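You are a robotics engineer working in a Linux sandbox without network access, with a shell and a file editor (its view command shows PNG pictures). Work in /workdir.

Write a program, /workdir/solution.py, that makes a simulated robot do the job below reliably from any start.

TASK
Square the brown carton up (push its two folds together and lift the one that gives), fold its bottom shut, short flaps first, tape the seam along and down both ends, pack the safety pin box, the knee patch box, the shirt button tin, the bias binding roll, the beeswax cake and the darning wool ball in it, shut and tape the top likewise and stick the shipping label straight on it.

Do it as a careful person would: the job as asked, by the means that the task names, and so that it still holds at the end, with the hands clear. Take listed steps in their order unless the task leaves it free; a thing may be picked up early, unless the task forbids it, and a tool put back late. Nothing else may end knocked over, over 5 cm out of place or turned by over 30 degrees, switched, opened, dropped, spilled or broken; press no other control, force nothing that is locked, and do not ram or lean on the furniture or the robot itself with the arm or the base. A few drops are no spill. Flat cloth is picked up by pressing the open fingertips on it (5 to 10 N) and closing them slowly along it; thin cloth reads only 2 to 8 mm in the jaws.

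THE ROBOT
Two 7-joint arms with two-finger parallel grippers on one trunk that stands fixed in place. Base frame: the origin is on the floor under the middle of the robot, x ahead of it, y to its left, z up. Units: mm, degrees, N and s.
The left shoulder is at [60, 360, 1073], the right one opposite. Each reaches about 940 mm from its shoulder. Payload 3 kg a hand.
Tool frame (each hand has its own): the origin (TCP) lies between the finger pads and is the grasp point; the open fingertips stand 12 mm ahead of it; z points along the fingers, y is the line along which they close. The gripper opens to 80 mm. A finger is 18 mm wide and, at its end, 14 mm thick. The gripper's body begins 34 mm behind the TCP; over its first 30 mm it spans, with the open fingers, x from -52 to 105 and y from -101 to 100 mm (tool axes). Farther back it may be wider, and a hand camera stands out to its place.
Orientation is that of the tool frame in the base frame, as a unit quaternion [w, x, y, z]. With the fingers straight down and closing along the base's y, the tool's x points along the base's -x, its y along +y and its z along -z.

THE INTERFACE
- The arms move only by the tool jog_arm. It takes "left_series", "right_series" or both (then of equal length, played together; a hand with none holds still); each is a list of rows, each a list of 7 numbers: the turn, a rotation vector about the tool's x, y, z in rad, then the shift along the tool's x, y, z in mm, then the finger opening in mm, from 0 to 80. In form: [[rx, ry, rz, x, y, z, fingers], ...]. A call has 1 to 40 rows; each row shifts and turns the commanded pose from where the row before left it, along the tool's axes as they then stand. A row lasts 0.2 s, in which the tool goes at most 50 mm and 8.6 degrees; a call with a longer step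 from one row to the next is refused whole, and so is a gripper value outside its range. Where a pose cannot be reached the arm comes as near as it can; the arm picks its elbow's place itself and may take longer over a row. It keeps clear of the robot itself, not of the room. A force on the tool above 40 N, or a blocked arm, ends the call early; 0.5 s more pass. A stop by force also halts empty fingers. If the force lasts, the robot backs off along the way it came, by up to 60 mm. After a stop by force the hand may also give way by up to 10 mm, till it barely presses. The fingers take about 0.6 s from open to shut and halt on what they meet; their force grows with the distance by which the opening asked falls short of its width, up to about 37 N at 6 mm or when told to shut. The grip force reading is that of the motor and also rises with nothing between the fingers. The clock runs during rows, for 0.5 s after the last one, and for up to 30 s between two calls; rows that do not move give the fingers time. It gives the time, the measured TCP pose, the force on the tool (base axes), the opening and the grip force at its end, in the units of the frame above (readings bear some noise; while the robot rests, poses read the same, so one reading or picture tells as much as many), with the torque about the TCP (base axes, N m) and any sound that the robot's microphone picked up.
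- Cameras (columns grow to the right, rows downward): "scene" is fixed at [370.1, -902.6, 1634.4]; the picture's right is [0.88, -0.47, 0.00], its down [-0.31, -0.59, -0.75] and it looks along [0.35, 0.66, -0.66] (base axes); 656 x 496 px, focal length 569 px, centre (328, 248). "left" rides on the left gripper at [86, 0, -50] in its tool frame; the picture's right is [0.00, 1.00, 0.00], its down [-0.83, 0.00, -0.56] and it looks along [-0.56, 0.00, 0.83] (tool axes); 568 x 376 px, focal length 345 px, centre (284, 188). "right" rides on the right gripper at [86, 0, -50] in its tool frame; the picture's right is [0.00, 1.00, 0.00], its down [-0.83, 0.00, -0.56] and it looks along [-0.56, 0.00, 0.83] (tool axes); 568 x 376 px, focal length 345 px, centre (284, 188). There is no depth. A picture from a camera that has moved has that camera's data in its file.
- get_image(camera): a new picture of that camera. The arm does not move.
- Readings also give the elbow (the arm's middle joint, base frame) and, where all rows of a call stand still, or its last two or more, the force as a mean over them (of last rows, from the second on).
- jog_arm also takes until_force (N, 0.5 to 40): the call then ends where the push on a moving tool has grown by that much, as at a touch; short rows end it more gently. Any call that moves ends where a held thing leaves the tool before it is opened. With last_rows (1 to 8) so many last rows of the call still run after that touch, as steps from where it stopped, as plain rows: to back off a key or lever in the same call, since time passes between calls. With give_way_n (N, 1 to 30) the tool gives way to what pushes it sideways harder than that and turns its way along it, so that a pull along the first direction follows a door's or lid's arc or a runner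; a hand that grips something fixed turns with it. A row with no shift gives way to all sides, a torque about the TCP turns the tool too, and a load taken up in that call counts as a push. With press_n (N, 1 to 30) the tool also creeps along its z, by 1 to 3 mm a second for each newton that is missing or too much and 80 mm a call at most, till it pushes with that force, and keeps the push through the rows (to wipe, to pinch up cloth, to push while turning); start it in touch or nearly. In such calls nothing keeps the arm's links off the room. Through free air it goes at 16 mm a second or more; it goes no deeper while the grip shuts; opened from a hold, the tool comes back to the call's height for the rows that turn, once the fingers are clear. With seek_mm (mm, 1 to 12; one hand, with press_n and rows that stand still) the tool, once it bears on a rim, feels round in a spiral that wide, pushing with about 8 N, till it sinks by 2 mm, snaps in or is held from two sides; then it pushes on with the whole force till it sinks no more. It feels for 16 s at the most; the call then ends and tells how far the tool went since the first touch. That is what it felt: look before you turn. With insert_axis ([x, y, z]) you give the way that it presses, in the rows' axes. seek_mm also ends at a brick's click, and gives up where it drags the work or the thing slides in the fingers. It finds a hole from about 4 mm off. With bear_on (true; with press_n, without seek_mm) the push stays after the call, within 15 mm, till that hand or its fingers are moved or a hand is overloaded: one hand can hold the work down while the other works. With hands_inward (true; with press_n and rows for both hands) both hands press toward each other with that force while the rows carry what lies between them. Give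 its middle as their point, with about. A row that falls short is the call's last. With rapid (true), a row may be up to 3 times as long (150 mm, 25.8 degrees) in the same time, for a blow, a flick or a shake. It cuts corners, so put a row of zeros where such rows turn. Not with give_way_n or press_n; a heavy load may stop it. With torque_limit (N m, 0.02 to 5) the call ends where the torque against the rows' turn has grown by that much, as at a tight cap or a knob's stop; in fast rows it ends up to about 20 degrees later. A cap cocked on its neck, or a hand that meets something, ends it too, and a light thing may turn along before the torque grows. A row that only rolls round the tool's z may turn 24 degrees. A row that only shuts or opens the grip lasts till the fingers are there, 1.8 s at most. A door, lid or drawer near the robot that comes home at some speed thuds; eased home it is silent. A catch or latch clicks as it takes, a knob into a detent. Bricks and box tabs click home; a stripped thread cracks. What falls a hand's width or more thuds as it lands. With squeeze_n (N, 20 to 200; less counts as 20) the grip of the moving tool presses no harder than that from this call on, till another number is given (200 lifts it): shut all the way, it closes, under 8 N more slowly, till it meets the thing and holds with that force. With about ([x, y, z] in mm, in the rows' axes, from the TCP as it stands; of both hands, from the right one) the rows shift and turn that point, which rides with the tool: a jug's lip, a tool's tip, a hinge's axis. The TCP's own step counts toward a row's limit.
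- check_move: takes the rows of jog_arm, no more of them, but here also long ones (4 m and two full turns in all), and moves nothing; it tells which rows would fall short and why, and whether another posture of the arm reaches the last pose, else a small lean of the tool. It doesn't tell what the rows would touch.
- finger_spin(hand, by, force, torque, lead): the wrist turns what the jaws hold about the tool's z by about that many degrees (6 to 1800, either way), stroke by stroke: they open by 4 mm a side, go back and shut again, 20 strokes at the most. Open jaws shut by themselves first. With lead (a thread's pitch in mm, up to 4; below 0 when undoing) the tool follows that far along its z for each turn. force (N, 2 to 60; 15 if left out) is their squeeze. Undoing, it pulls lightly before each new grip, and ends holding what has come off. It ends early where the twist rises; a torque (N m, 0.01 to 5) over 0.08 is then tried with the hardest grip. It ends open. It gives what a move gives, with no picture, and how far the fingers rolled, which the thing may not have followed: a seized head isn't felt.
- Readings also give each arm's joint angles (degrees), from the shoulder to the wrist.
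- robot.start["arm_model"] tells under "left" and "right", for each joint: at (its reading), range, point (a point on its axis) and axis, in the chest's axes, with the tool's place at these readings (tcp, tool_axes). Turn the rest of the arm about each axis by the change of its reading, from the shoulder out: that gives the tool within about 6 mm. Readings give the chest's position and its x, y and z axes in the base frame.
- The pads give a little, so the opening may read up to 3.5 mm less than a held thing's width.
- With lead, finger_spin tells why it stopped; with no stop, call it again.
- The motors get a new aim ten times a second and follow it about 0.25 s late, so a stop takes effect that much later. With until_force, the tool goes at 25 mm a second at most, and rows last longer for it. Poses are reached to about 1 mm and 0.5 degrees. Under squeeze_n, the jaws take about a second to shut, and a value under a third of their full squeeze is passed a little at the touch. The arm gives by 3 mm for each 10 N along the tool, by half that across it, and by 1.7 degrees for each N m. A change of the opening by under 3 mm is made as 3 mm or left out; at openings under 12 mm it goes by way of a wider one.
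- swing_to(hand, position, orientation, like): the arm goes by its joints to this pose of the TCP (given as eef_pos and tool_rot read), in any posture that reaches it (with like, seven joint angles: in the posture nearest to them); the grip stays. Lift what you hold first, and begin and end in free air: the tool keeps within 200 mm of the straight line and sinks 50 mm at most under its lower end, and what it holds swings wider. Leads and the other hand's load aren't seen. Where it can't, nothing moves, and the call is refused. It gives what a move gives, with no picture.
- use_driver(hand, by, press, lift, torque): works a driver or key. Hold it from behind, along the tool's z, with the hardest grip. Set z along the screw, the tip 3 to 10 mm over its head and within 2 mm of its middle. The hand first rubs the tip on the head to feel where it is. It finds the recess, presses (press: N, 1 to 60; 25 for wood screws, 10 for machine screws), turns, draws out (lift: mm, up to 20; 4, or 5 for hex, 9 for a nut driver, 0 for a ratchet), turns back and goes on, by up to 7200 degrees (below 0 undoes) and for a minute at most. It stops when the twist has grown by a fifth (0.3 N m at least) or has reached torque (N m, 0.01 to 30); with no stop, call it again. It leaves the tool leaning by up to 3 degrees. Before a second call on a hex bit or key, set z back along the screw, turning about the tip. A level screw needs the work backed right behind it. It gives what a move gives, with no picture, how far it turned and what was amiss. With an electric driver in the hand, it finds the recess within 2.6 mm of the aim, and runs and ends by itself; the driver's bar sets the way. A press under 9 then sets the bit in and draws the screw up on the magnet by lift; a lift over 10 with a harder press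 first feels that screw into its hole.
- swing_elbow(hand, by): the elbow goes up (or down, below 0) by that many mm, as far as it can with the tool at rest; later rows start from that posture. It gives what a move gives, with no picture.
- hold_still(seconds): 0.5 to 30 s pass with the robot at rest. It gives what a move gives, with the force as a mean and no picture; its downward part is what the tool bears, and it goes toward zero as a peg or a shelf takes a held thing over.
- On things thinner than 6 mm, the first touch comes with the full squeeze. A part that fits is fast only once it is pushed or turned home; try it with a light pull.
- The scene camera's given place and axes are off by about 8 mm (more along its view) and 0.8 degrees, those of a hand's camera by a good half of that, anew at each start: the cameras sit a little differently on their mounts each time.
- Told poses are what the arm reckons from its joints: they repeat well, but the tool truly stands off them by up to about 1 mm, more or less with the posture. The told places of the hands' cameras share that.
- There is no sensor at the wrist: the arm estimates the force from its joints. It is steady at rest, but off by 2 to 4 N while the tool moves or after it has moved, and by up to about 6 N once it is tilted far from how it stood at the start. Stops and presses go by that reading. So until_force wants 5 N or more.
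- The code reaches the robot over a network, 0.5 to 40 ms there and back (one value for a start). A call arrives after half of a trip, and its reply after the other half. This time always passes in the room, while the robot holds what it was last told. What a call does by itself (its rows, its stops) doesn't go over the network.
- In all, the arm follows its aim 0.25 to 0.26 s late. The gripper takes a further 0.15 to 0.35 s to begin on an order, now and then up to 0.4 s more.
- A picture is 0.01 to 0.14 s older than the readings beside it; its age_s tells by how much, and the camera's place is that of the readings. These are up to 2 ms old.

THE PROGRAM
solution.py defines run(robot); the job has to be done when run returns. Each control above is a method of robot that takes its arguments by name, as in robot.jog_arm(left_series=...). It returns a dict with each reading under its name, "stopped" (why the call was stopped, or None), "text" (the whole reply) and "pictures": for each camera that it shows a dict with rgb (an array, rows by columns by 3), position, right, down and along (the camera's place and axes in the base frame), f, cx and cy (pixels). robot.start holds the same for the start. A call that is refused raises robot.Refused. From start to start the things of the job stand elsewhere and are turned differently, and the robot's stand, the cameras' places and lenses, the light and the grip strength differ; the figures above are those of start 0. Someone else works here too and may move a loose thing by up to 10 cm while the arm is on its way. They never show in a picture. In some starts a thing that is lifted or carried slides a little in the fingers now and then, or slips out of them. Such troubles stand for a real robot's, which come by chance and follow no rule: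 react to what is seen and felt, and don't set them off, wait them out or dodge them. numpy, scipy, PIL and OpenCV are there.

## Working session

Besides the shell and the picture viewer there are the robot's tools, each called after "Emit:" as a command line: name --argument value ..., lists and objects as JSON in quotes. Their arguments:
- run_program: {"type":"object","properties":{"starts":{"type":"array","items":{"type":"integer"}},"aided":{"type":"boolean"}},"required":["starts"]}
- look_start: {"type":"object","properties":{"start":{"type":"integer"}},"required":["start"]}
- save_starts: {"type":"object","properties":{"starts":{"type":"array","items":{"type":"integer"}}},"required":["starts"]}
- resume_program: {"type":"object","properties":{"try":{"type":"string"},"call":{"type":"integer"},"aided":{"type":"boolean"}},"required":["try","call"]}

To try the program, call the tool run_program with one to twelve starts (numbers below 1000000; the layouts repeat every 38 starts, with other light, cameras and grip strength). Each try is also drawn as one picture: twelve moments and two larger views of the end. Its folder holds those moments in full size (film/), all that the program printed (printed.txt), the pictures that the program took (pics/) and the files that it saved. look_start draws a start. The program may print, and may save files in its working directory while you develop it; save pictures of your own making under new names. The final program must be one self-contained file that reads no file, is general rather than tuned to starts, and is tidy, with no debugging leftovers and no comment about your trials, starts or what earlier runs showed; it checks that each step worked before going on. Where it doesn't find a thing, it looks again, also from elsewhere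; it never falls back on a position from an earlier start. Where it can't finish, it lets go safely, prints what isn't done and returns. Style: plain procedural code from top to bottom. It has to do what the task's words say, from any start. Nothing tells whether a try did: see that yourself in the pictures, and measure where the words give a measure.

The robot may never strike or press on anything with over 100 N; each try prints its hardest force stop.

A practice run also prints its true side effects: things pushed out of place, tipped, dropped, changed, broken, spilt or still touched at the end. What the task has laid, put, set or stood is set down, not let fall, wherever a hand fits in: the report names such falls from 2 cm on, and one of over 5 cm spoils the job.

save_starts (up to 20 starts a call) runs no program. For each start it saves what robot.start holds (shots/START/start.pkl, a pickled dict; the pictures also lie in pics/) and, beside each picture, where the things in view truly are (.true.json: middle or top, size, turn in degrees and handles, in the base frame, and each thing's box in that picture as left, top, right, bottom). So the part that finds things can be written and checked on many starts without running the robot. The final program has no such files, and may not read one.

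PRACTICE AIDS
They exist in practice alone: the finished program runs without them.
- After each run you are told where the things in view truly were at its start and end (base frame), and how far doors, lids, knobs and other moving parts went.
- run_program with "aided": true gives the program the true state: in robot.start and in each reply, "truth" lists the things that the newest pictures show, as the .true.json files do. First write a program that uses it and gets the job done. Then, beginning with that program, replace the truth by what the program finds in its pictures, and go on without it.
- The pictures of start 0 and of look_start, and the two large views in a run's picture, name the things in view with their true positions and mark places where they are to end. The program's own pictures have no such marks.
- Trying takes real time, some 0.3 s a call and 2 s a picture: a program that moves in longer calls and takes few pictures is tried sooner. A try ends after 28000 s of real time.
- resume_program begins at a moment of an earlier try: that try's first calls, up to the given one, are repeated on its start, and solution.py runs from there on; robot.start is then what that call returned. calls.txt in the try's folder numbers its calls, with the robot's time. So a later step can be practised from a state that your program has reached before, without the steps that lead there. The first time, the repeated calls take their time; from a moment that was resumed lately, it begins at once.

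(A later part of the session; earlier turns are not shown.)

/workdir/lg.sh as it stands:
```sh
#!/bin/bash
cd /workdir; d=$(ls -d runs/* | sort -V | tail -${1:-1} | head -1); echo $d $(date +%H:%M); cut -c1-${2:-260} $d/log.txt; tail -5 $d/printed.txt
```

Emit:
resume_program --try "036_start8" --call 128 --aided true

```text
start 8: the program ran to its end; ended at 279 s after 24 calls; force stops 0; side effects: none; picture: runs/038_start8/film.png
truly, at the start (base frame, mm): brown carton middle [655.0, 56.0, 882.0], turned -54.0 degrees; safety pin box middle [681.0, 374.0, 896.0], turned -27.0 degrees; brown carton inside top [623.0, 33.0, 958.0], turned -54.0 degrees; knee patch box middle [760.0, 327.0, 898.0], turned -35.0 degrees; shirt button tin middle [839.0, 280.0, 897.0], turned -27.0 degrees; bias binding roll middle [728.0, 453.0, 899.0], turned -35.0 degrees; beeswax cake middle [807.0, 406.0, 896.0], turned -27.0 degrees; darning wool ball middle [886.0, 359.0, 901.0], turned -35.0 degrees; shipping label middle [669.0, -505.0, 955.0], turned -89.0 degrees; brown carton back bottom flap middle [675.0, -115.0, 891.0], turned to 0.0 degrees (shut 90.0, open 0.0); brown carton front bottom flap middle [587.0, 7.0, 882.0], turned to 0.0 degrees (shut 90.0, open 0.0); brown carton left bottom flap middle [570.0, 37.0, 888.0], turned to 0.0 degrees (shut 90.0, open 0.0); brown carton back wall middle [743.0, -65.0, 891.0], turned to 178.0 degrees (shut 90.0, open 0.0); brown carton left wall middle [635.0, 84.0, 888.0], turned to 2.0 degrees (shut 90.0, open 0.0); teal tape gun middle [729.0, -338.0, 909.0], turned 7.0 degrees; brown carton back top flap middle [811.0, -16.0, 891.0], turned to 0.0 degrees (shut 90.0, open 0.0)
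truly, at the end (base frame, mm): brown carton middle [556.0, 17.0, 1001.0], turned -86.0 degrees; safety pin box middle [681.0, 374.0, 896.0], turned -27.0 degrees; brown carton inside top [633.0, 22.0, 1041.0], turned -86.0 degrees; knee patch box middle [760.0, 327.0, 898.0], turned -35.0 degrees; shirt button tin middle [839.0, 280.0, 897.0], turned -27.0 degrees; beeswax cake middle [807.0, 406.0, 896.0], turned -27.0 degrees; darning wool ball middle [886.0, 359.0, 901.0], turned -35.0 degrees; shipping label middle [669.0, -505.0, 955.0], turned -89.0 degrees; brown carton right wall middle [640.0, -90.0, 1001.0], turned to 89.3 degrees (shut 90.0, open 0.0); brown carton left wall middle [626.0, 133.0, 1001.0], turned to 89.3 degrees (shut 90.0, open 0.0); brown carton right bottom flap middle [638.0, -52.0, 1043.0], turned to 89.7 degrees (shut 90.0, open 0.0); brown carton left bottom flap middle [628.0, 95.0, 1043.0], turned to 89.7 degrees (shut 90.0, open 0.0); brown carton right top flap middle [640.0, -90.0, 922.0], turned to 0.6 degrees (shut 90.0, open 0.0); brown carton left top flap middle [625.0, 134.0, 922.0], turned to -1.3 degrees (shut 90.0, open 0.0); brown carton back bottom flap middle [671.0, 23.0, 1047.0], turned to 89.5 degrees (shut 90.0, open 0.0); brown carton front bottom flap middle [594.0, 19.0, 1047.0], turned to 89.9 degrees (shut 90.0, open 0.0)
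truly, parts that move: brown carton back bottom flap turns from 90 (shut) to 0 (open) degrees: 0 at the start, 0 to 89.6 on the way, 89.5 at the end; brown carton front bottom flap turns from 90 (shut) to 0 (open) degrees: 0 at the start, 0 to 90 on the way, 89.9 at the end; brown carton left bottom flap turns from 90 (shut) to 0 (open) degrees: 0 at the start, 0 to 89.7 on the way, 89.7 at the end; brown carton back wall turns from 90 (shut) to 0 (open) degrees: 178 at the start, 90.7 to 178 on the way, 90.7 at the end; brown carton left wall turns from 90 (shut) to 0 (open) degrees: 2 at the start, 2 to 89.3 on the way, 89.3 at the end; brown carton back top flap turns from 90 (shut) to 0 (open) degrees: 0 at the start, 0 to 2 on the way, 1 at the end; brown carton left top flap turns from 90 (shut) to 0 (open) degrees: -1.3 at the start, -1.3 to -1.3 on the way, -1.3 at the end; brown carton right wall turns from 90 (shut) to 0 (open) degrees: 89.3 at the start, 89.3 to 89.3 on the way, 89.3 at the end
```

```bash
cd /workdir; ./lg.sh 1 200 | sed "s/{'name': 'brown carton inside', //; s/'size.*138.0\], //" | paste - - | cut -c1-220
```

```text
runs/038_start8 23:12	tilt 0 80
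[129]  t=238 |l 625,167,1022.7 e=0.7/0.3 F=1.2,4.0,0.4 g=79.8 |r 641,-125,1020.1 e=2.7/0.3 F=1.8,1.8,-0.4 g=80.0	       None
[130]  t=241 |l 627,146,1021.8 e=6.0/0.6 F=-2.5,15.9,3.3 g=80.0 |r 642,-105,1020.7 e=9.2/0.8 F=5.3,-10.2,-0.6 g=80.0	       'top': [634.0, 22.0, 1041.0], 'yaw': -87.0}
[131]  t=242 |l 627,146,1032.1 e=6.2/0.5 F=-2.3,15.3,-1.7 g=80.0 |r 643,-105,1031.3 e=9.6/0.7 F=5.6,-10.4,-1.0 g=80.0	       'top': [634.0, 22.0, 1052.0], 'yaw': -87.0}
[132] wait t=245 |l 626,146,1032.1 e=6.2/0.4 F=-2.2,15.4,-1.5 g=80.0 |r 643,-105,1031.3 e=9.6/0.6 F=5.4,-10.3,-1.1 g=80.0	       'top': [634.0, 22.0, 1052.0], 'yaw': -87.0}
[133]  t=246 |l 627,146,1021.7 e=6.1/0.4 F=-0.4,16.3,2.3 g=80.0 |r 643,-105,1020.6 e=9.2/0.7 F=5.5,-10.7,2.9 g=80.0	       'top': [634.0, 22.0, 1041.0], 'yaw': -87.0}
[134]  t=248 |l 625,167,1022.0 e=0.1/0.3 F=1.5,4.1,0.1 g=79.8 |r 641,-124,1020.6 e=1.7/0.4 F=2.9,2.7,-0.3 g=80.0	       None
tilt 10 80	[135]  t=249 |l 626,167,1023.2 e=0.9/0.2 F=1.0,2.9,-1.5 g=79.8 |r 642,-125,1021.7 e=3.1/0.4 F=2.4,2.0,0.6 g=80.0
       None	[136]  t=251 |l 627,148,1023.6 e=6.2/0.1 F=0.2,15.9,-0.8 g=80.0 |r 642,-106,1022.1 e=8.7/0.5 F=5.4,-10.5,-0.4 g=80.0
       'top': [635.0, 22.0, 1041.0], 'yaw': -87.0}	[137]  t=252 |l 627,148,1035.6 e=6.1/0.2 F=0.7,15.4,-0.7 g=80.0 |r 642,-106,1033.6 e=8.6/0.6 F=4.5,-10.5,-1.1 g=80.0
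       'top': [635.0, 22.0, 1053.0], 'yaw': -87.0}	[138] wait t=255 |l 627,148,1035.6 e=6.1/0.2 F=0.6,15.4,-0.6 g=80.0 |r 642,-106,1033.8 e=8.6/0.6 F=4.5,-10.6,-1.1 g=80.0
       'top': [635.0, 22.0, 1053.0], 'yaw': -87.0}	[139]  t=256 |l 628,148,1023.6 e=6.4/0.2 F=-0.5,15.2,-0.2 g=80.0 |r 642,-106,1022.0 e=8.8/0.5 F=4.5,-10.7,-0.9 g=80.0
       'top': [635.0, 22.0, 1041.0], 'yaw': -87.0}	[140]  t=258 |l 625,168,1024.2 e=0.6/0.3 F=2.1,3.7,1.8 g=79.8 |r 642,-125,1022.8 e=2.2/0.4 F=0.2,1.2,0.4 g=80.0
       None	tilt 25 80
[141]  t=259 |l 626,167,1026.6 e=0.7/0.2 F=1.4,3.0,-0.2 g=79.8 |r 642,-123,1025.1 e=2.4/0.4 F=2.0,0.7,-0.7 g=80.0	       None
[142]  t=261 |l 628,149,1027.5 e=6.5/0.3 F=0.6,14.2,0.3 g=79.5 |r 642,-107,1025.2 e=8.2/0.4 F=3.6,-9.3,-0.7 g=80.0	       None
[143]  t=262 |l 628,150,1039.0 e=6.6/0.3 F=0.3,12.9,-0.1 g=79.5 |r 642,-107,1037.2 e=8.3/0.4 F=2.1,-8.6,-1.2 g=80.0	       None
[144] wait t=265 |l 628,150,1039.1 e=6.6/0.3 F=0.2,12.9,-0.1 g=79.5 |r 641,-107,1037.9 e=8.0/0.4 F=2.2,-8.3,-0.6 g=80.0	       None
[145]  t=266 |l 628,150,1027.8 e=6.7/0.1 F=-0.6,13.6,0.3 g=79.5 |r 641,-106,1025.4 e=7.8/0.4 F=1.8,-9.5,-0.3 g=80.0	       None
[146]  t=268 |l 626,166,1026.8 e=0.4/0.1 F=1.3,2.1,0.6 g=79.8 |r 642,-123,1025.5 e=2.2/0.3 F=1.2,1.7,-0.3 g=80.0	       None
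tilt 25 20	[147]  t=270 |l 626,166,1026.9 e=0.2/0.1 F=1.1,2.0,0.6 g=20.0 |r 642,-123,1025.4 e=2.3/0.4 F=1.3,1.6,-0.3 g=20.0
       None	[148]  t=272 |l 627,150,1026.9 e=6.6/0.3 F=0.3,13.6,-0.2 g=20.0 |r 642,-107,1025.8 e=8.1/0.4 F=2.6,-9.0,-1.1 g=20.0
       None	[149]  t=274 |l 628,149,1038.4 e=6.3/0.3 F=1.1,13.0,-0.1 g=20.0 |r 642,-107,1037.3 e=8.5/0.4 F=3.4,-10.7,-1.8 g=20.0
       None	[150] wait t=276 |l 628,149,1038.4 e=6.2/0.3 F=1.1,12.9,0.0 g=20.0 |r 642,-107,1037.4 e=8.4/0.5 F=3.4,-10.7,-1.8 g=20.0
       None	[151]  t=277 |l 628,149,1027.2 e=6.3/0.4 F=1.0,13.5,1.2 g=20.0 |r 641,-107,1025.7 e=8.2/0.5 F=1.9,-9.2,-0.5 g=20.0
       None	[152]  t=279 |l 625,167,1026.2 e=1.4/0.1 F=0.4,2.4,0.3 g=20.0 |r 641,-124,1025.2 e=2.6/0.4 F=2.6,1.7,-0.2 g=20.0
       None	
```

```bash
cd /workdir; ls; ls dev; cat dev/lib0.py
```

```text
__pycache__
crop.sh
dev
lg.sh
mk.sh
pics
runs
shots
solution.py
start0
e1.py
e10.py
e11.py
e12.py
e13.py
e14.py
e15.py
e16.py
e17.py
e18.py
e19.py
e2.py
e20.py
e21.py
e22.py
e23.py
e24.py
e25.py
e26.py
e3.py
e4.py
e5.py
e6.py
e7.py
e8.py
e9.py
gapcalc.py
kin.py
layouts.py
lib0.py
mont.py
plan_view.py
post.py
vis.py
import math, json, pickle
import numpy as np
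import cv2
from scipy.spatial.transform import Rotation as Rot, Slerp

S = {}
RESUME = None
HANDS = ("left", "right")
CAM_AT = np.array([86.0, 0.0, -50.0])
CAM_AXES = np.array([[0, 1, 0], [-0.8265, 0, -0.5630], [-0.5630, 0, 0.8265]]).T
TABLE = 880.0
X, Y, Z = np.eye(3)

def vec(*a): return np.array(a, float)
def unit(v):
    v = np.asarray(v, float); return v / np.linalg.norm(v)
def rot(axis, deg): return Rot.from_rotvec(unit(axis) * math.radians(deg)).as_matrix()
def quat(R):
    q = Rot.from_matrix(R).as_quat(); return [float(q[3]), float(q[0]), float(q[1]), float(q[2])]
def mat(q): return Rot.from_quat([q[1], q[2], q[3], q[0]]).as_matrix()
def tool(z, x):
    z = unit(z); x = np.asarray(x, float); x = unit(x - z * (x @ z))
    return np.column_stack([x, np.cross(z, x), z])
DOWN = tool(-Z, -X)

def begin(robot):
    S["robot"] = robot; S["r"] = robot.start
    S["grip"] = {h: 80.0 if robot.start[h + "_finger_gap"] > 75 else 0.0 for h in HANDS}
    S["cmd"] = {h: pose(h) for h in HANDS}
    S["n"] = 0
    if RESUME:
        st = pickle.load(open(f"/workdir/runs/{RESUME[0]}/states.pkl", "rb"))
        S["states"] = {k: v for k, v in st.items() if k <= RESUME[1]}
        S["n"] = RESUME[1]; S["cmd"], S["grip"], S["r"], S["mem"] = pickle.loads(st[max(S["states"])])
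def keep():
    r = {k: v for k, v in S["r"].items() if k != "pictures"}
    S.setdefault("states", {})[S["n"]] = pickle.dumps((S["cmd"], S["grip"], r, S.setdefault("mem", {})))
    pickle.dump(S["states"], open("states.pkl", "wb"))
def pose(h):
    r = S["r"]; return np.array(r[h + "_eef_pos"], float), mat(r[h + "_tool_rot"])
def force(h): return np.array(S["r"][h + "_ft_force"], float)
def gap(h): return S["r"][h + "_finger_gap"]
def joints(h): return np.array(S["r"][h + "_joint angles"], float)

def split(R, h):
    z = R[:, 2]; ax = np.cross(-Z, z); n = np.linalg.norm(ax)
    tilt = ax / n * math.atan2(n, -z[2]) if n > 1e-9 else np.zeros(3)
    x = Rot.from_rotvec(-tilt).apply(R[:, 0]); mid = (50 + 130 * max(0, z[0])) * (1 if h == "right" else -1)
    return np.r_[tilt, (math.degrees(math.atan2(-x[1], -x[0])) - mid + 180) % 360 - 180 + mid]
def join(s): return Rot.from_rotvec(s[:3]).as_matrix() @ rot(Z, s[3]) @ DOWN
def densify(start, grip, way, mm, deg, h="right"):
    out = []; p0, R0 = start
    for w in way:
        p1 = p0 if w[0] is None else np.asarray(w[0], float)
        R1 = R0 if len(w) < 2 or w[1] is None else w[1]
        grip = grip if len(w) < 3 or w[2] is None else w[2]
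        rv = Rot.from_matrix(R0.T @ R1).as_rotvec(); ang = math.degrees(np.linalg.norm(rv))
        f = lambda t: R0 @ Rot.from_rotvec(rv * t).as_matrix()
        if ang > 50:
            s0, s1 = split(R0, h), split(R1, h)
            if not out:
                k = (joints(h)[6] + 45) * (1 if h == "left" else -1)
                s0 = split(R0 @ rot(Z, k), h); s0[3] += k
            f = lambda t: join(s0 + (s1 - s0) * t)
            ang = 10 * max(math.degrees(Rot.from_matrix(f(k / 10).T @ f(k / 10 + .1)).magnitude()) for k in range(10))
        n = max(1, math.ceil(np.linalg.norm(p1 - p0) / mm - 1e-6), math.ceil(ang / deg - 1e-6))
        for i in range(1, n + 1):
            out.append((p0 + (p1 - p0) * i / n, f(i / n), grip))
        p0, R0 = p1, R1
    return out

def to_rows(start, poses):
    rows = []; p0, R0 = start
    for p, R, g in poses:
        rows.append([float(v) for v in (*Rot.from_matrix(R0.T @ R).as_rotvec(), *(R0.T @ (p - p0)), g)])
        p0, R0 = p, R
    return rows

def report(tag=""):
    r = S["r"]
    s = f"[{S['n']}] {tag} t={r['time_s']:.0f}"
    for h in HANDS:
        p, R = pose(h); pc, Rc = S["cmd"][h]
        e = math.degrees(np.linalg.norm(Rot.from_matrix(R.T @ Rc).as_rotvec()))
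        s += f" |{h[0]} {p[0]:.0f},{p[1]:.0f},{p[2]:.1f} e={np.linalg.norm(p-pc):.1f}/{e:.1f} F={force(h)[0]:.1f},{force(h)[1]:.1f},{force(h)[2]:.1f} g={gap(h)}"
    for l in r["text"].split("\n"):
        k = l.split(":")[0]
        if not (k.startswith(("left_", "right_", "chest", "time_s", "stops so far")) or "joints allow" in k): s += " <" + l[:170].split("; the commanded pose")[0] + ">"
    log(s)
def log(*a):
    with open("log.txt", "a") as f: print(*a, file=f)

def move(left=None, right=None, mm=40.0, deg=8.0, tag="", **kw):
    ways = {h: w for h, w in (("left", left), ("right", right)) if w}
    paths = {h: densify(S["cmd"][h], S["grip"][h], w, mm, deg, h) for h, w in ways.items()}
    n = max(len(p) for p in paths.values())
    for h in paths: paths[h] += [paths[h][-1]] * (n - len(paths[h]))
    for i in range(0, n, 40):
        args = {h + "_series": to_rows(S["cmd"][h], paths[h][i:i + 40]) for h in paths}
        S["r"] = S["robot"].jog_arm(**args, **kw); S["n"] += 1
        for h in paths:
            p, R, g = paths[h][min(i + 39, n - 1)]
            S["cmd"][h] = (p, R); S["grip"][h] = g
        report(tag)
        if S["r"]["stopped"]:
            for h in HANDS: S["cmd"][h] = pose(h)
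            break
        if "out of reach" in S["r"]["text"]:
            for h in paths: S["cmd"][h] = pose(h)
            break
    keep()
    if S.get("strict", True) and (("until_force" not in kw and S["r"]["stopped"]) or "out of reach" in S["r"]["text"]):
        carton("abort"); picture("scene"); raise SystemExit
    return S["r"]

def swing(h, p, R, like=None):
    kw = {} if like is None else {"like": [float(v) for v in like]}
    S["r"] = S["robot"].swing_to(hand=h, position=[float(v) for v in p], orientation=quat(R), **kw); S["n"] += 1
    S["cmd"][h] = (np.asarray(p, float), R); report("swing"); keep()
    return S["r"]

def picture(cam):
    r = S["robot"].get_image(camera=cam); S["n"] += 1
    S["lastpic"] = r
    return r["pictures"][cam]

def truth(r=None):
    r = r or S["r"]
    t = r.get("truth")
    if t is None: return {}
    if isinstance(t, dict): t = t.get("things", t)
    return {x["name"]: x for x in t}

def view_pose(eye, target, down_hint):
    a = unit(np.asarray(target, float) - eye); d = np.asarray(down_hint, float); d = unit(d - a * (d @ a))
    C = np.column_stack([np.cross(d, a), d, a])
    R = C @ CAM_AXES.T
    U, _, V = np.linalg.svd(R); R = U @ V
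    return np.asarray(eye, float) - R @ CAM_AT, R

def lean(d, t, cam=-1):
    """Tool that points down and t degrees toward d; camera on d's side (cam=1) or the other."""
    z = -Z * math.cos(math.radians(t)) + unit(d) * math.sin(math.radians(t))
    return tool(z, cam * (unit(d) * math.cos(math.radians(t)) + Z * math.sin(math.radians(t))))
def at(point, R, local):
    """Pose that puts the tool's local point there."""
    return np.asarray(point, float) - R @ np.asarray(local, float), R
def carton(tag="", r=None):
    T = truth(r); c = T.get("brown carton")
    s = f"   carton {tag}: " + (f"{c['centre']} yaw {c['yaw']} tilt {c['tilt']} " if c else "")
    for n, t in sorted(T.items()):
        if "now" in t and "carton" in n: s += "".join(w[0] for w in n.split()[2:]).upper() + ("k" if "back" in n else "") + f"={t['now']:.0f} "
    log(s)
def wait(s):
    S["r"] = S["robot"].hold_still(seconds=s); S["n"] += 1; report("wait"); keep()

def sind(a): return math.sin(math.radians(a))
def cosd(a): return math.cos(math.radians(a))
def on_flap(hinge, inward, r, phi, R, local=(0, 0, 12), extra=0.0):
    m = -inward * cosd(phi) + Z * sind(phi)
    p = hinge + (inward * sind(phi) + Z * cosd(phi)) * r + m * (3.5 + extra + 9 * abs(R[:, 0] @ m))
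    return at(p, R, local)
def look_truth(tag=""):
    picture("scene"); carton(tag, S["lastpic"])
def run(robot):
    try: go(robot)
    except SystemExit: pass
def check(tag="", **ways):
    paths = {h: densify(S["cmd"][h], S["grip"][h], w, 1000, 170) for h, w in ways.items()}
    n = max(len(p) for p in paths.values())
    for h in paths: paths[h] += [paths[h][-1]] * (n - len(paths[h]))
    r = S["robot"].check_move(**{h + "_series": to_rows(S["cmd"][h], paths[h]) for h in paths}); S["n"] += 1
    log("   check", tag, r["text"][:400].replace("\n", " | "))
    return r
def elbows(): log("   elbows", S["r"]["left_elbow"], S["r"]["right_elbow"], S["r"]["left_joint angles"], S["r"]["right_joint angles"])
def gun(tag="", r=None):
    T = truth(r)
    log("   gun", tag, [(n, {k: v for k, v in t.items() if k not in ("name", "box", "size", "foot_top_z", "handles")}) for n, t in T.items() if "tape gun" in n])
def shot(tag):
    picture("scene"); carton(tag, S["lastpic"]); gun("", S["lastpic"])
```

```bash
cd /workdir/dev; for f in e9 e17 e18 e26; do echo "=== $f"; cat $f.py; done; cat ../mk.sh ../lg.sh ../crop.sh
```

```text
=== e9
def run(robot):
    begin(robot)
    c = vec(655, 56, TABLE); u = rot(Z, -54) @ X; w = np.cross(Z, u)
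    tip = vec(-9, 0, 12); g = 40
    RL, RR = lean(u, 8), lean(-u, -6)
    L = lambda s, z, R=RL: (*at(c + u * s + Z * z, R, tip), g)
    Rr = lambda s, z, R=RR: (*at(c + u * s + Z * z, R, tip), g)
    move(left=[L(-125, 40)], right=[Rr(275, 40)])
    picture("scene"); picture("left"); picture("right")
    move(left=[L(-120, 2.8)], right=[Rr(270, .5)], mm=20)
    move(left=[L(-107.5, 2.8)], right=[Rr(257.5, .5)], mm=3)
    move(right=[Rr(257.5, 10.5)], mm=3)
    move(left=[L(-101, 2.8)], right=[Rr(250, 10.5)], mm=2); carton()
    def arc(a, d, t=6, dz=0): return (*at(c + u * (111 + 150 * math.cos(math.radians(a)) - d) + Z * (5.5 + 150 * math.sin(math.radians(a)) + dz), lean(-u, -t), vec(-9, 0, 0.5)), g)
    move(left=[L(-108, 2.8)], right=[arc(10, 6), arc(15, 3)], mm=4)
    move(left=[L(-110, 2.8)], right=[arc(20, 1), arc(25, 0), arc(30, 0)], mm=8); carton()
    move(left=[L(-111, 9, lean(u, 28))], right=[arc(35, 0), arc(40, 0), arc(45, 0)], mm=8); carton()
    move(right=[arc(a, 0) for a in range(50, 91, 5)], mm=8); carton()
    move(right=[arc(a, 0, 6, -2) for a in range(85, 59, -5)], mm=8); carton()
    move(right=[arc(a, 0, 6, -2) for a in range(55, 39, -5)], mm=8); carton()
    move(right=[arc(40, -10, 6, -2), arc(40, -30, 6, -2)], mm=4); carton()
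    move(left=[L(-130, 30, lean(u, 28)), L(-200, 250, lean(u, 10))], right=[arc(40, -40, 0, 100)]); carton()
    T = truth(); c = np.array(T["brown carton"]["centre"]); c[2] = TABLE; a = math.radians(T["brown carton left wall"]["now"])
    P = c + u * 75 * math.cos(a) + Z * (5.2 + 150 * math.sin(a)) - w * 109
    def G(t): return tool(w * math.cos(math.radians(t)) - Z * math.sin(math.radians(t)), u)
    move(right=[(P - w * 50 + Z * 120, G(70), 60), (P - w * 45 + Z * 20, G(32), 60)])
    move(right=[(P + Z * 3, G(32), 60)], mm=10); carton()
    picture("scene")
    move(right=[(None, None, 0)], squeeze_n=25); carton()
    end = c + u * 75 * math.cos(a) + Z * 232 + w * 30
    move(right=[(P + Z * 60 + w * 10, G(45)), (P + Z * 130 + w * 50, G(70)), (end + Z * 20, G(95))], mm=15, deg=4); carton()
    picture("scene")
    move(right=[(end - Z * 1, G(95))], mm=5); carton()
    picture("scene")
    move(right=[(None, None, 30)]); carton()
    move(right=[(end + Z * 100, G(90))]); carton()
    picture("scene"); picture("right")
=== e17
RESUME = ("014_start8", 33)
def run(robot):
    try: go(robot)
    except SystemExit: pass
def go(robot):
    begin(robot)
    C = vec(638, 22, 1043.5); e = Y; l = X
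    B = lambda a, b, h: C + e * a + l * b + Z * h
    def W(th, o, h, t=0, g=80):
        a = rot(Z, th) @ -e; out = np.cross(a, Z)
        return (*at(B(-110, -75, h) + a * 75 + out * o, lean(-out, t), vec(0, 0, 12)), g)
    move(right=[W(32, 45, 110), W(32, 45, 55)])
    move(right=[W(th, 12, 55) for th in range(36, 91, 6)], mm=8); carton("square")
    move(right=[W(90, 0, 55), W(90, -12, 52, 20), W(90, -15, 50, 58)], mm=5); carton()
    move(right=[W(90, -17, 30, 58, 60), W(90, -17, 9, 58, 60)], mm=5); carton("near flap")
    move(left=[(None, None, 30), (None, None, 30), (None, None, 30), (B(48, -77, 130),)]); carton()
    RL = lean(-l, 5)
    far = lambda r, phi: (*on_flap(B(110, 42, 0), -e, r, phi, RL, vec(0, 0, 12) + RL.T @ e * 40), 80)
    move(left=[(far(60, -10)[0] + Z * 60, RL, 80), far(60, -10)])
    for a in (0, 30, 60):
        move(left=[far(60 + phi / 10, phi) for phi in range(a, a + 31, 10)], mm=6); carton("far flap")
    look_truth()
    move(right=[W(90, -10, 20, 58, 60), W(90, 40, 40, 58, 60)], mm=10); carton("right off")
    RR = lean(l, 50)
    side = lambda r, phi: (*on_flap(B(0, -75.25, 4), l, r, phi, RR), 40)
    move(right=[(B(-190, -90, 70), lean(e + l, 45)), (B(-130, -130, 70), RR, 40), side(62, -15)])
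    for a in (0, 30, 60):
        move(right=[side(62 - max(0, phi - 30) / 2.5, phi) for phi in range(a, a + 31, 10)], mm=6); carton("right long")
    move(right=[(S["cmd"]["right"][0] - Z * 3,)]); look_truth()
    move(left=[(S["cmd"]["left"][0] + Z * 100,)], mm=15); carton("left out")
    RL = lean(-l, 10)
    side = lambda r, phi: (*on_flap(B(0, 75.25, 4), -l, r, phi, RL), 40)
    move(left=[(B(0, 105, 110), RL, 40), side(62, -15)])
    for a in (0, 30, 60):
        move(left=[side(62 - max(0, phi - 30) / 2.5, phi) for phi in range(a, a + 31, 10)], mm=6); carton("left long")
    look_truth()
    move(left=[(B(0, 60, 80), RL)], right=[(B(0, -60, 80), RR)], mm=8); look_truth("free")
    move(right=[(B(-300, -100, 150), DOWN, 80)])
    RL = tool(-Z, e)
    move(left=[(B(75, 0, 110), RL, 80), (B(75, 0, 55), RL, 80)])
    move(left=[(B(75, 0, 35), RL, 70), (B(75, 0, 19.5), RL, 40)], mm=3); look_truth("held")
    picture("left")
=== e18
RESUME = ("021_start8", 44)
def go(robot):
    begin(robot)
    C = vec(635, 20, 1043.5); e = rot(Z, 2) @ Y; l = rot(Z, 2) @ X
    B = lambda a, b, h: C + e * a + l * b + Z * h
    def edge(end, side, phi, back=0, g=30):
        hinge = B(0, side * 75.25, 4); T = rot(np.cross(Z, -side * l), phi)
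        R = lean(-end * e, 75)
        p = e * end * (95 + back) + Z * 52 + l * side * 1.75
        return hinge + T @ p, T @ R, g
    move(right=[edge(-1, -1, 0, 45), edge(-1, -1, 0)], mm=15); carton()
    move(right=[(None, None, 0)]); carton("pinched")
    for a in (0, 30):
        move(right=[edge(-1, -1, phi, g=0) for phi in range(a + 5, a + 36, 5)], mm=8, deg=5); carton("right long")
    look_truth()
    move(left=[(S["cmd"]["left"][0] + Z * 90,)], mm=15); carton("left out")
    move(left=[(B(130, 30, 130), lean(-e, 20), 30), edge(1, 1, 0, 70), edge(1, 1, 0, 45)]); look_truth()
    move(left=[edge(1, 1, 0)], mm=15)
    move(left=[(None, None, 0)]); carton("pinched")
    for a in (0, 30):
        move(left=[edge(1, 1, phi, g=0) for phi in range(a + 5, a + 36, 5)], mm=8, deg=5); carton("left long")
    look_truth()
    move(left=[edge(1, 1, phi, g=0) for phi in (55, 45, 35)], right=[edge(-1, -1, phi, g=0) for phi in (55, 45, 35)], mm=8, deg=5); carton()
    move(left=[(None, None, 20)] * 3 + [edge(1, 1, 35, 50, 20)], right=[(None, None, 20)] * 3 + [edge(-1, -1, 35, 50, 20)], mm=10); look_truth("free")
    RL = tool(-Z, e)
    move(left=[(B(170, 20, 110), lean(-e, 30), 80), (B(75, 0, 110), RL, 80), (B(75, 0, 65), RL, 80)], right=[(B(-300, -50, 150), lean(e, 20), 80)])
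    move(left=[(B(75, 0, 35), RL, 70), (B(75, 0, 19.5), RL, 40)], mm=3); look_truth("held")
    picture("left")
=== e26
RESUME = ("036_start8", 128)
C = vec(633, 22, 1051); e = rot(Z, 3) @ Y; l = rot(Z, 3) @ X
def go(robot):
    begin(robot)
    def H(side, t, roll, d, h, g=80):
        z = -side * e
        base = tool(z * cosd(t) - Z * sind(t), -Z)
        if roll >= 180: base = tool(z * cosd(t) - Z * sind(t), Z)
        elif roll > 0: base = rot(e, roll) @ base
        return (*at(vec(C[0], C[1], h) + side * e * (113.5 + d), base, vec(0, 0, 12)), g)
    def both(L, **k):
        move(left=[H(1, *w) for w in L], right=[H(-1, *w) for w in L], **k)
        T = truth(); log("      ", T.get("brown carton inside"))
    for t, g in ((0, 80), (10, 80), (25, 80), (25, 20)):
        log("tilt", t, g)
        d = -7 + 9 * sind(t); z = 1022
        both([(t, 0, 20, z, g)], mm=10); both([(t, 0, d, z, g)], mm=3)
        both([(t, 0, d, z + 12, g)], mm=3); wait(2); log("      ", truth().get("brown carton inside"))
        both([(t, 0, d, z, g)], mm=3); both([(t, 0, 20, z, g)], mm=5)
#!/bin/bash
cd /workdir/dev; cat "$@" > /workdir/solution.py; python3 -m py_compile /workdir/solution.py && echo built
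#!/bin/bash
cd /workdir; d=$(ls -d runs/* | sort -V | tail -${1:-1} | head -1); echo $d $(date +%H:%M); cut -c1-${2:-260} $d/log.txt; tail -5 $d/printed.txt
#!/bin/bash
# crop.sh cam n x0 y0 x1 y1 scale : last n pictures of the last run, cropped
cd /workdir; d=$(ls -d runs/* | sort -V | tail -${R:-1} | head -1)
python3 - "$d" "$@" <<'PY'
import sys, glob
from PIL import Image, ImageDraw
d, cam, n = sys.argv[1], sys.argv[2], int(sys.argv[3]); box = tuple(map(int, sys.argv[4:8])); sc = float(sys.argv[8]); cols = int(sys.argv[9]) if len(sys.argv) > 9 else 2
fs = sorted(glob.glob(f'{d}/pics/*_{cam}.png'))[-n:]
w, h = int((box[2]-box[0])*sc), int((box[3]-box[1])*sc); cols = min(cols, len(fs))
W = Image.new('RGB', (w*cols, h*((len(fs)+cols-1)//cols)))
for k, f in enumerate(fs):
    i = Image.open(f).convert('RGB').crop(box).resize((w, h), Image.LANCZOS); ImageDraw.Draw(i).text((2, 2), f.split('/')[-1], fill='yellow'); W.paste(i, (k % cols*w, k//cols*h))
W.save('/tmp/m.png')
PY
```

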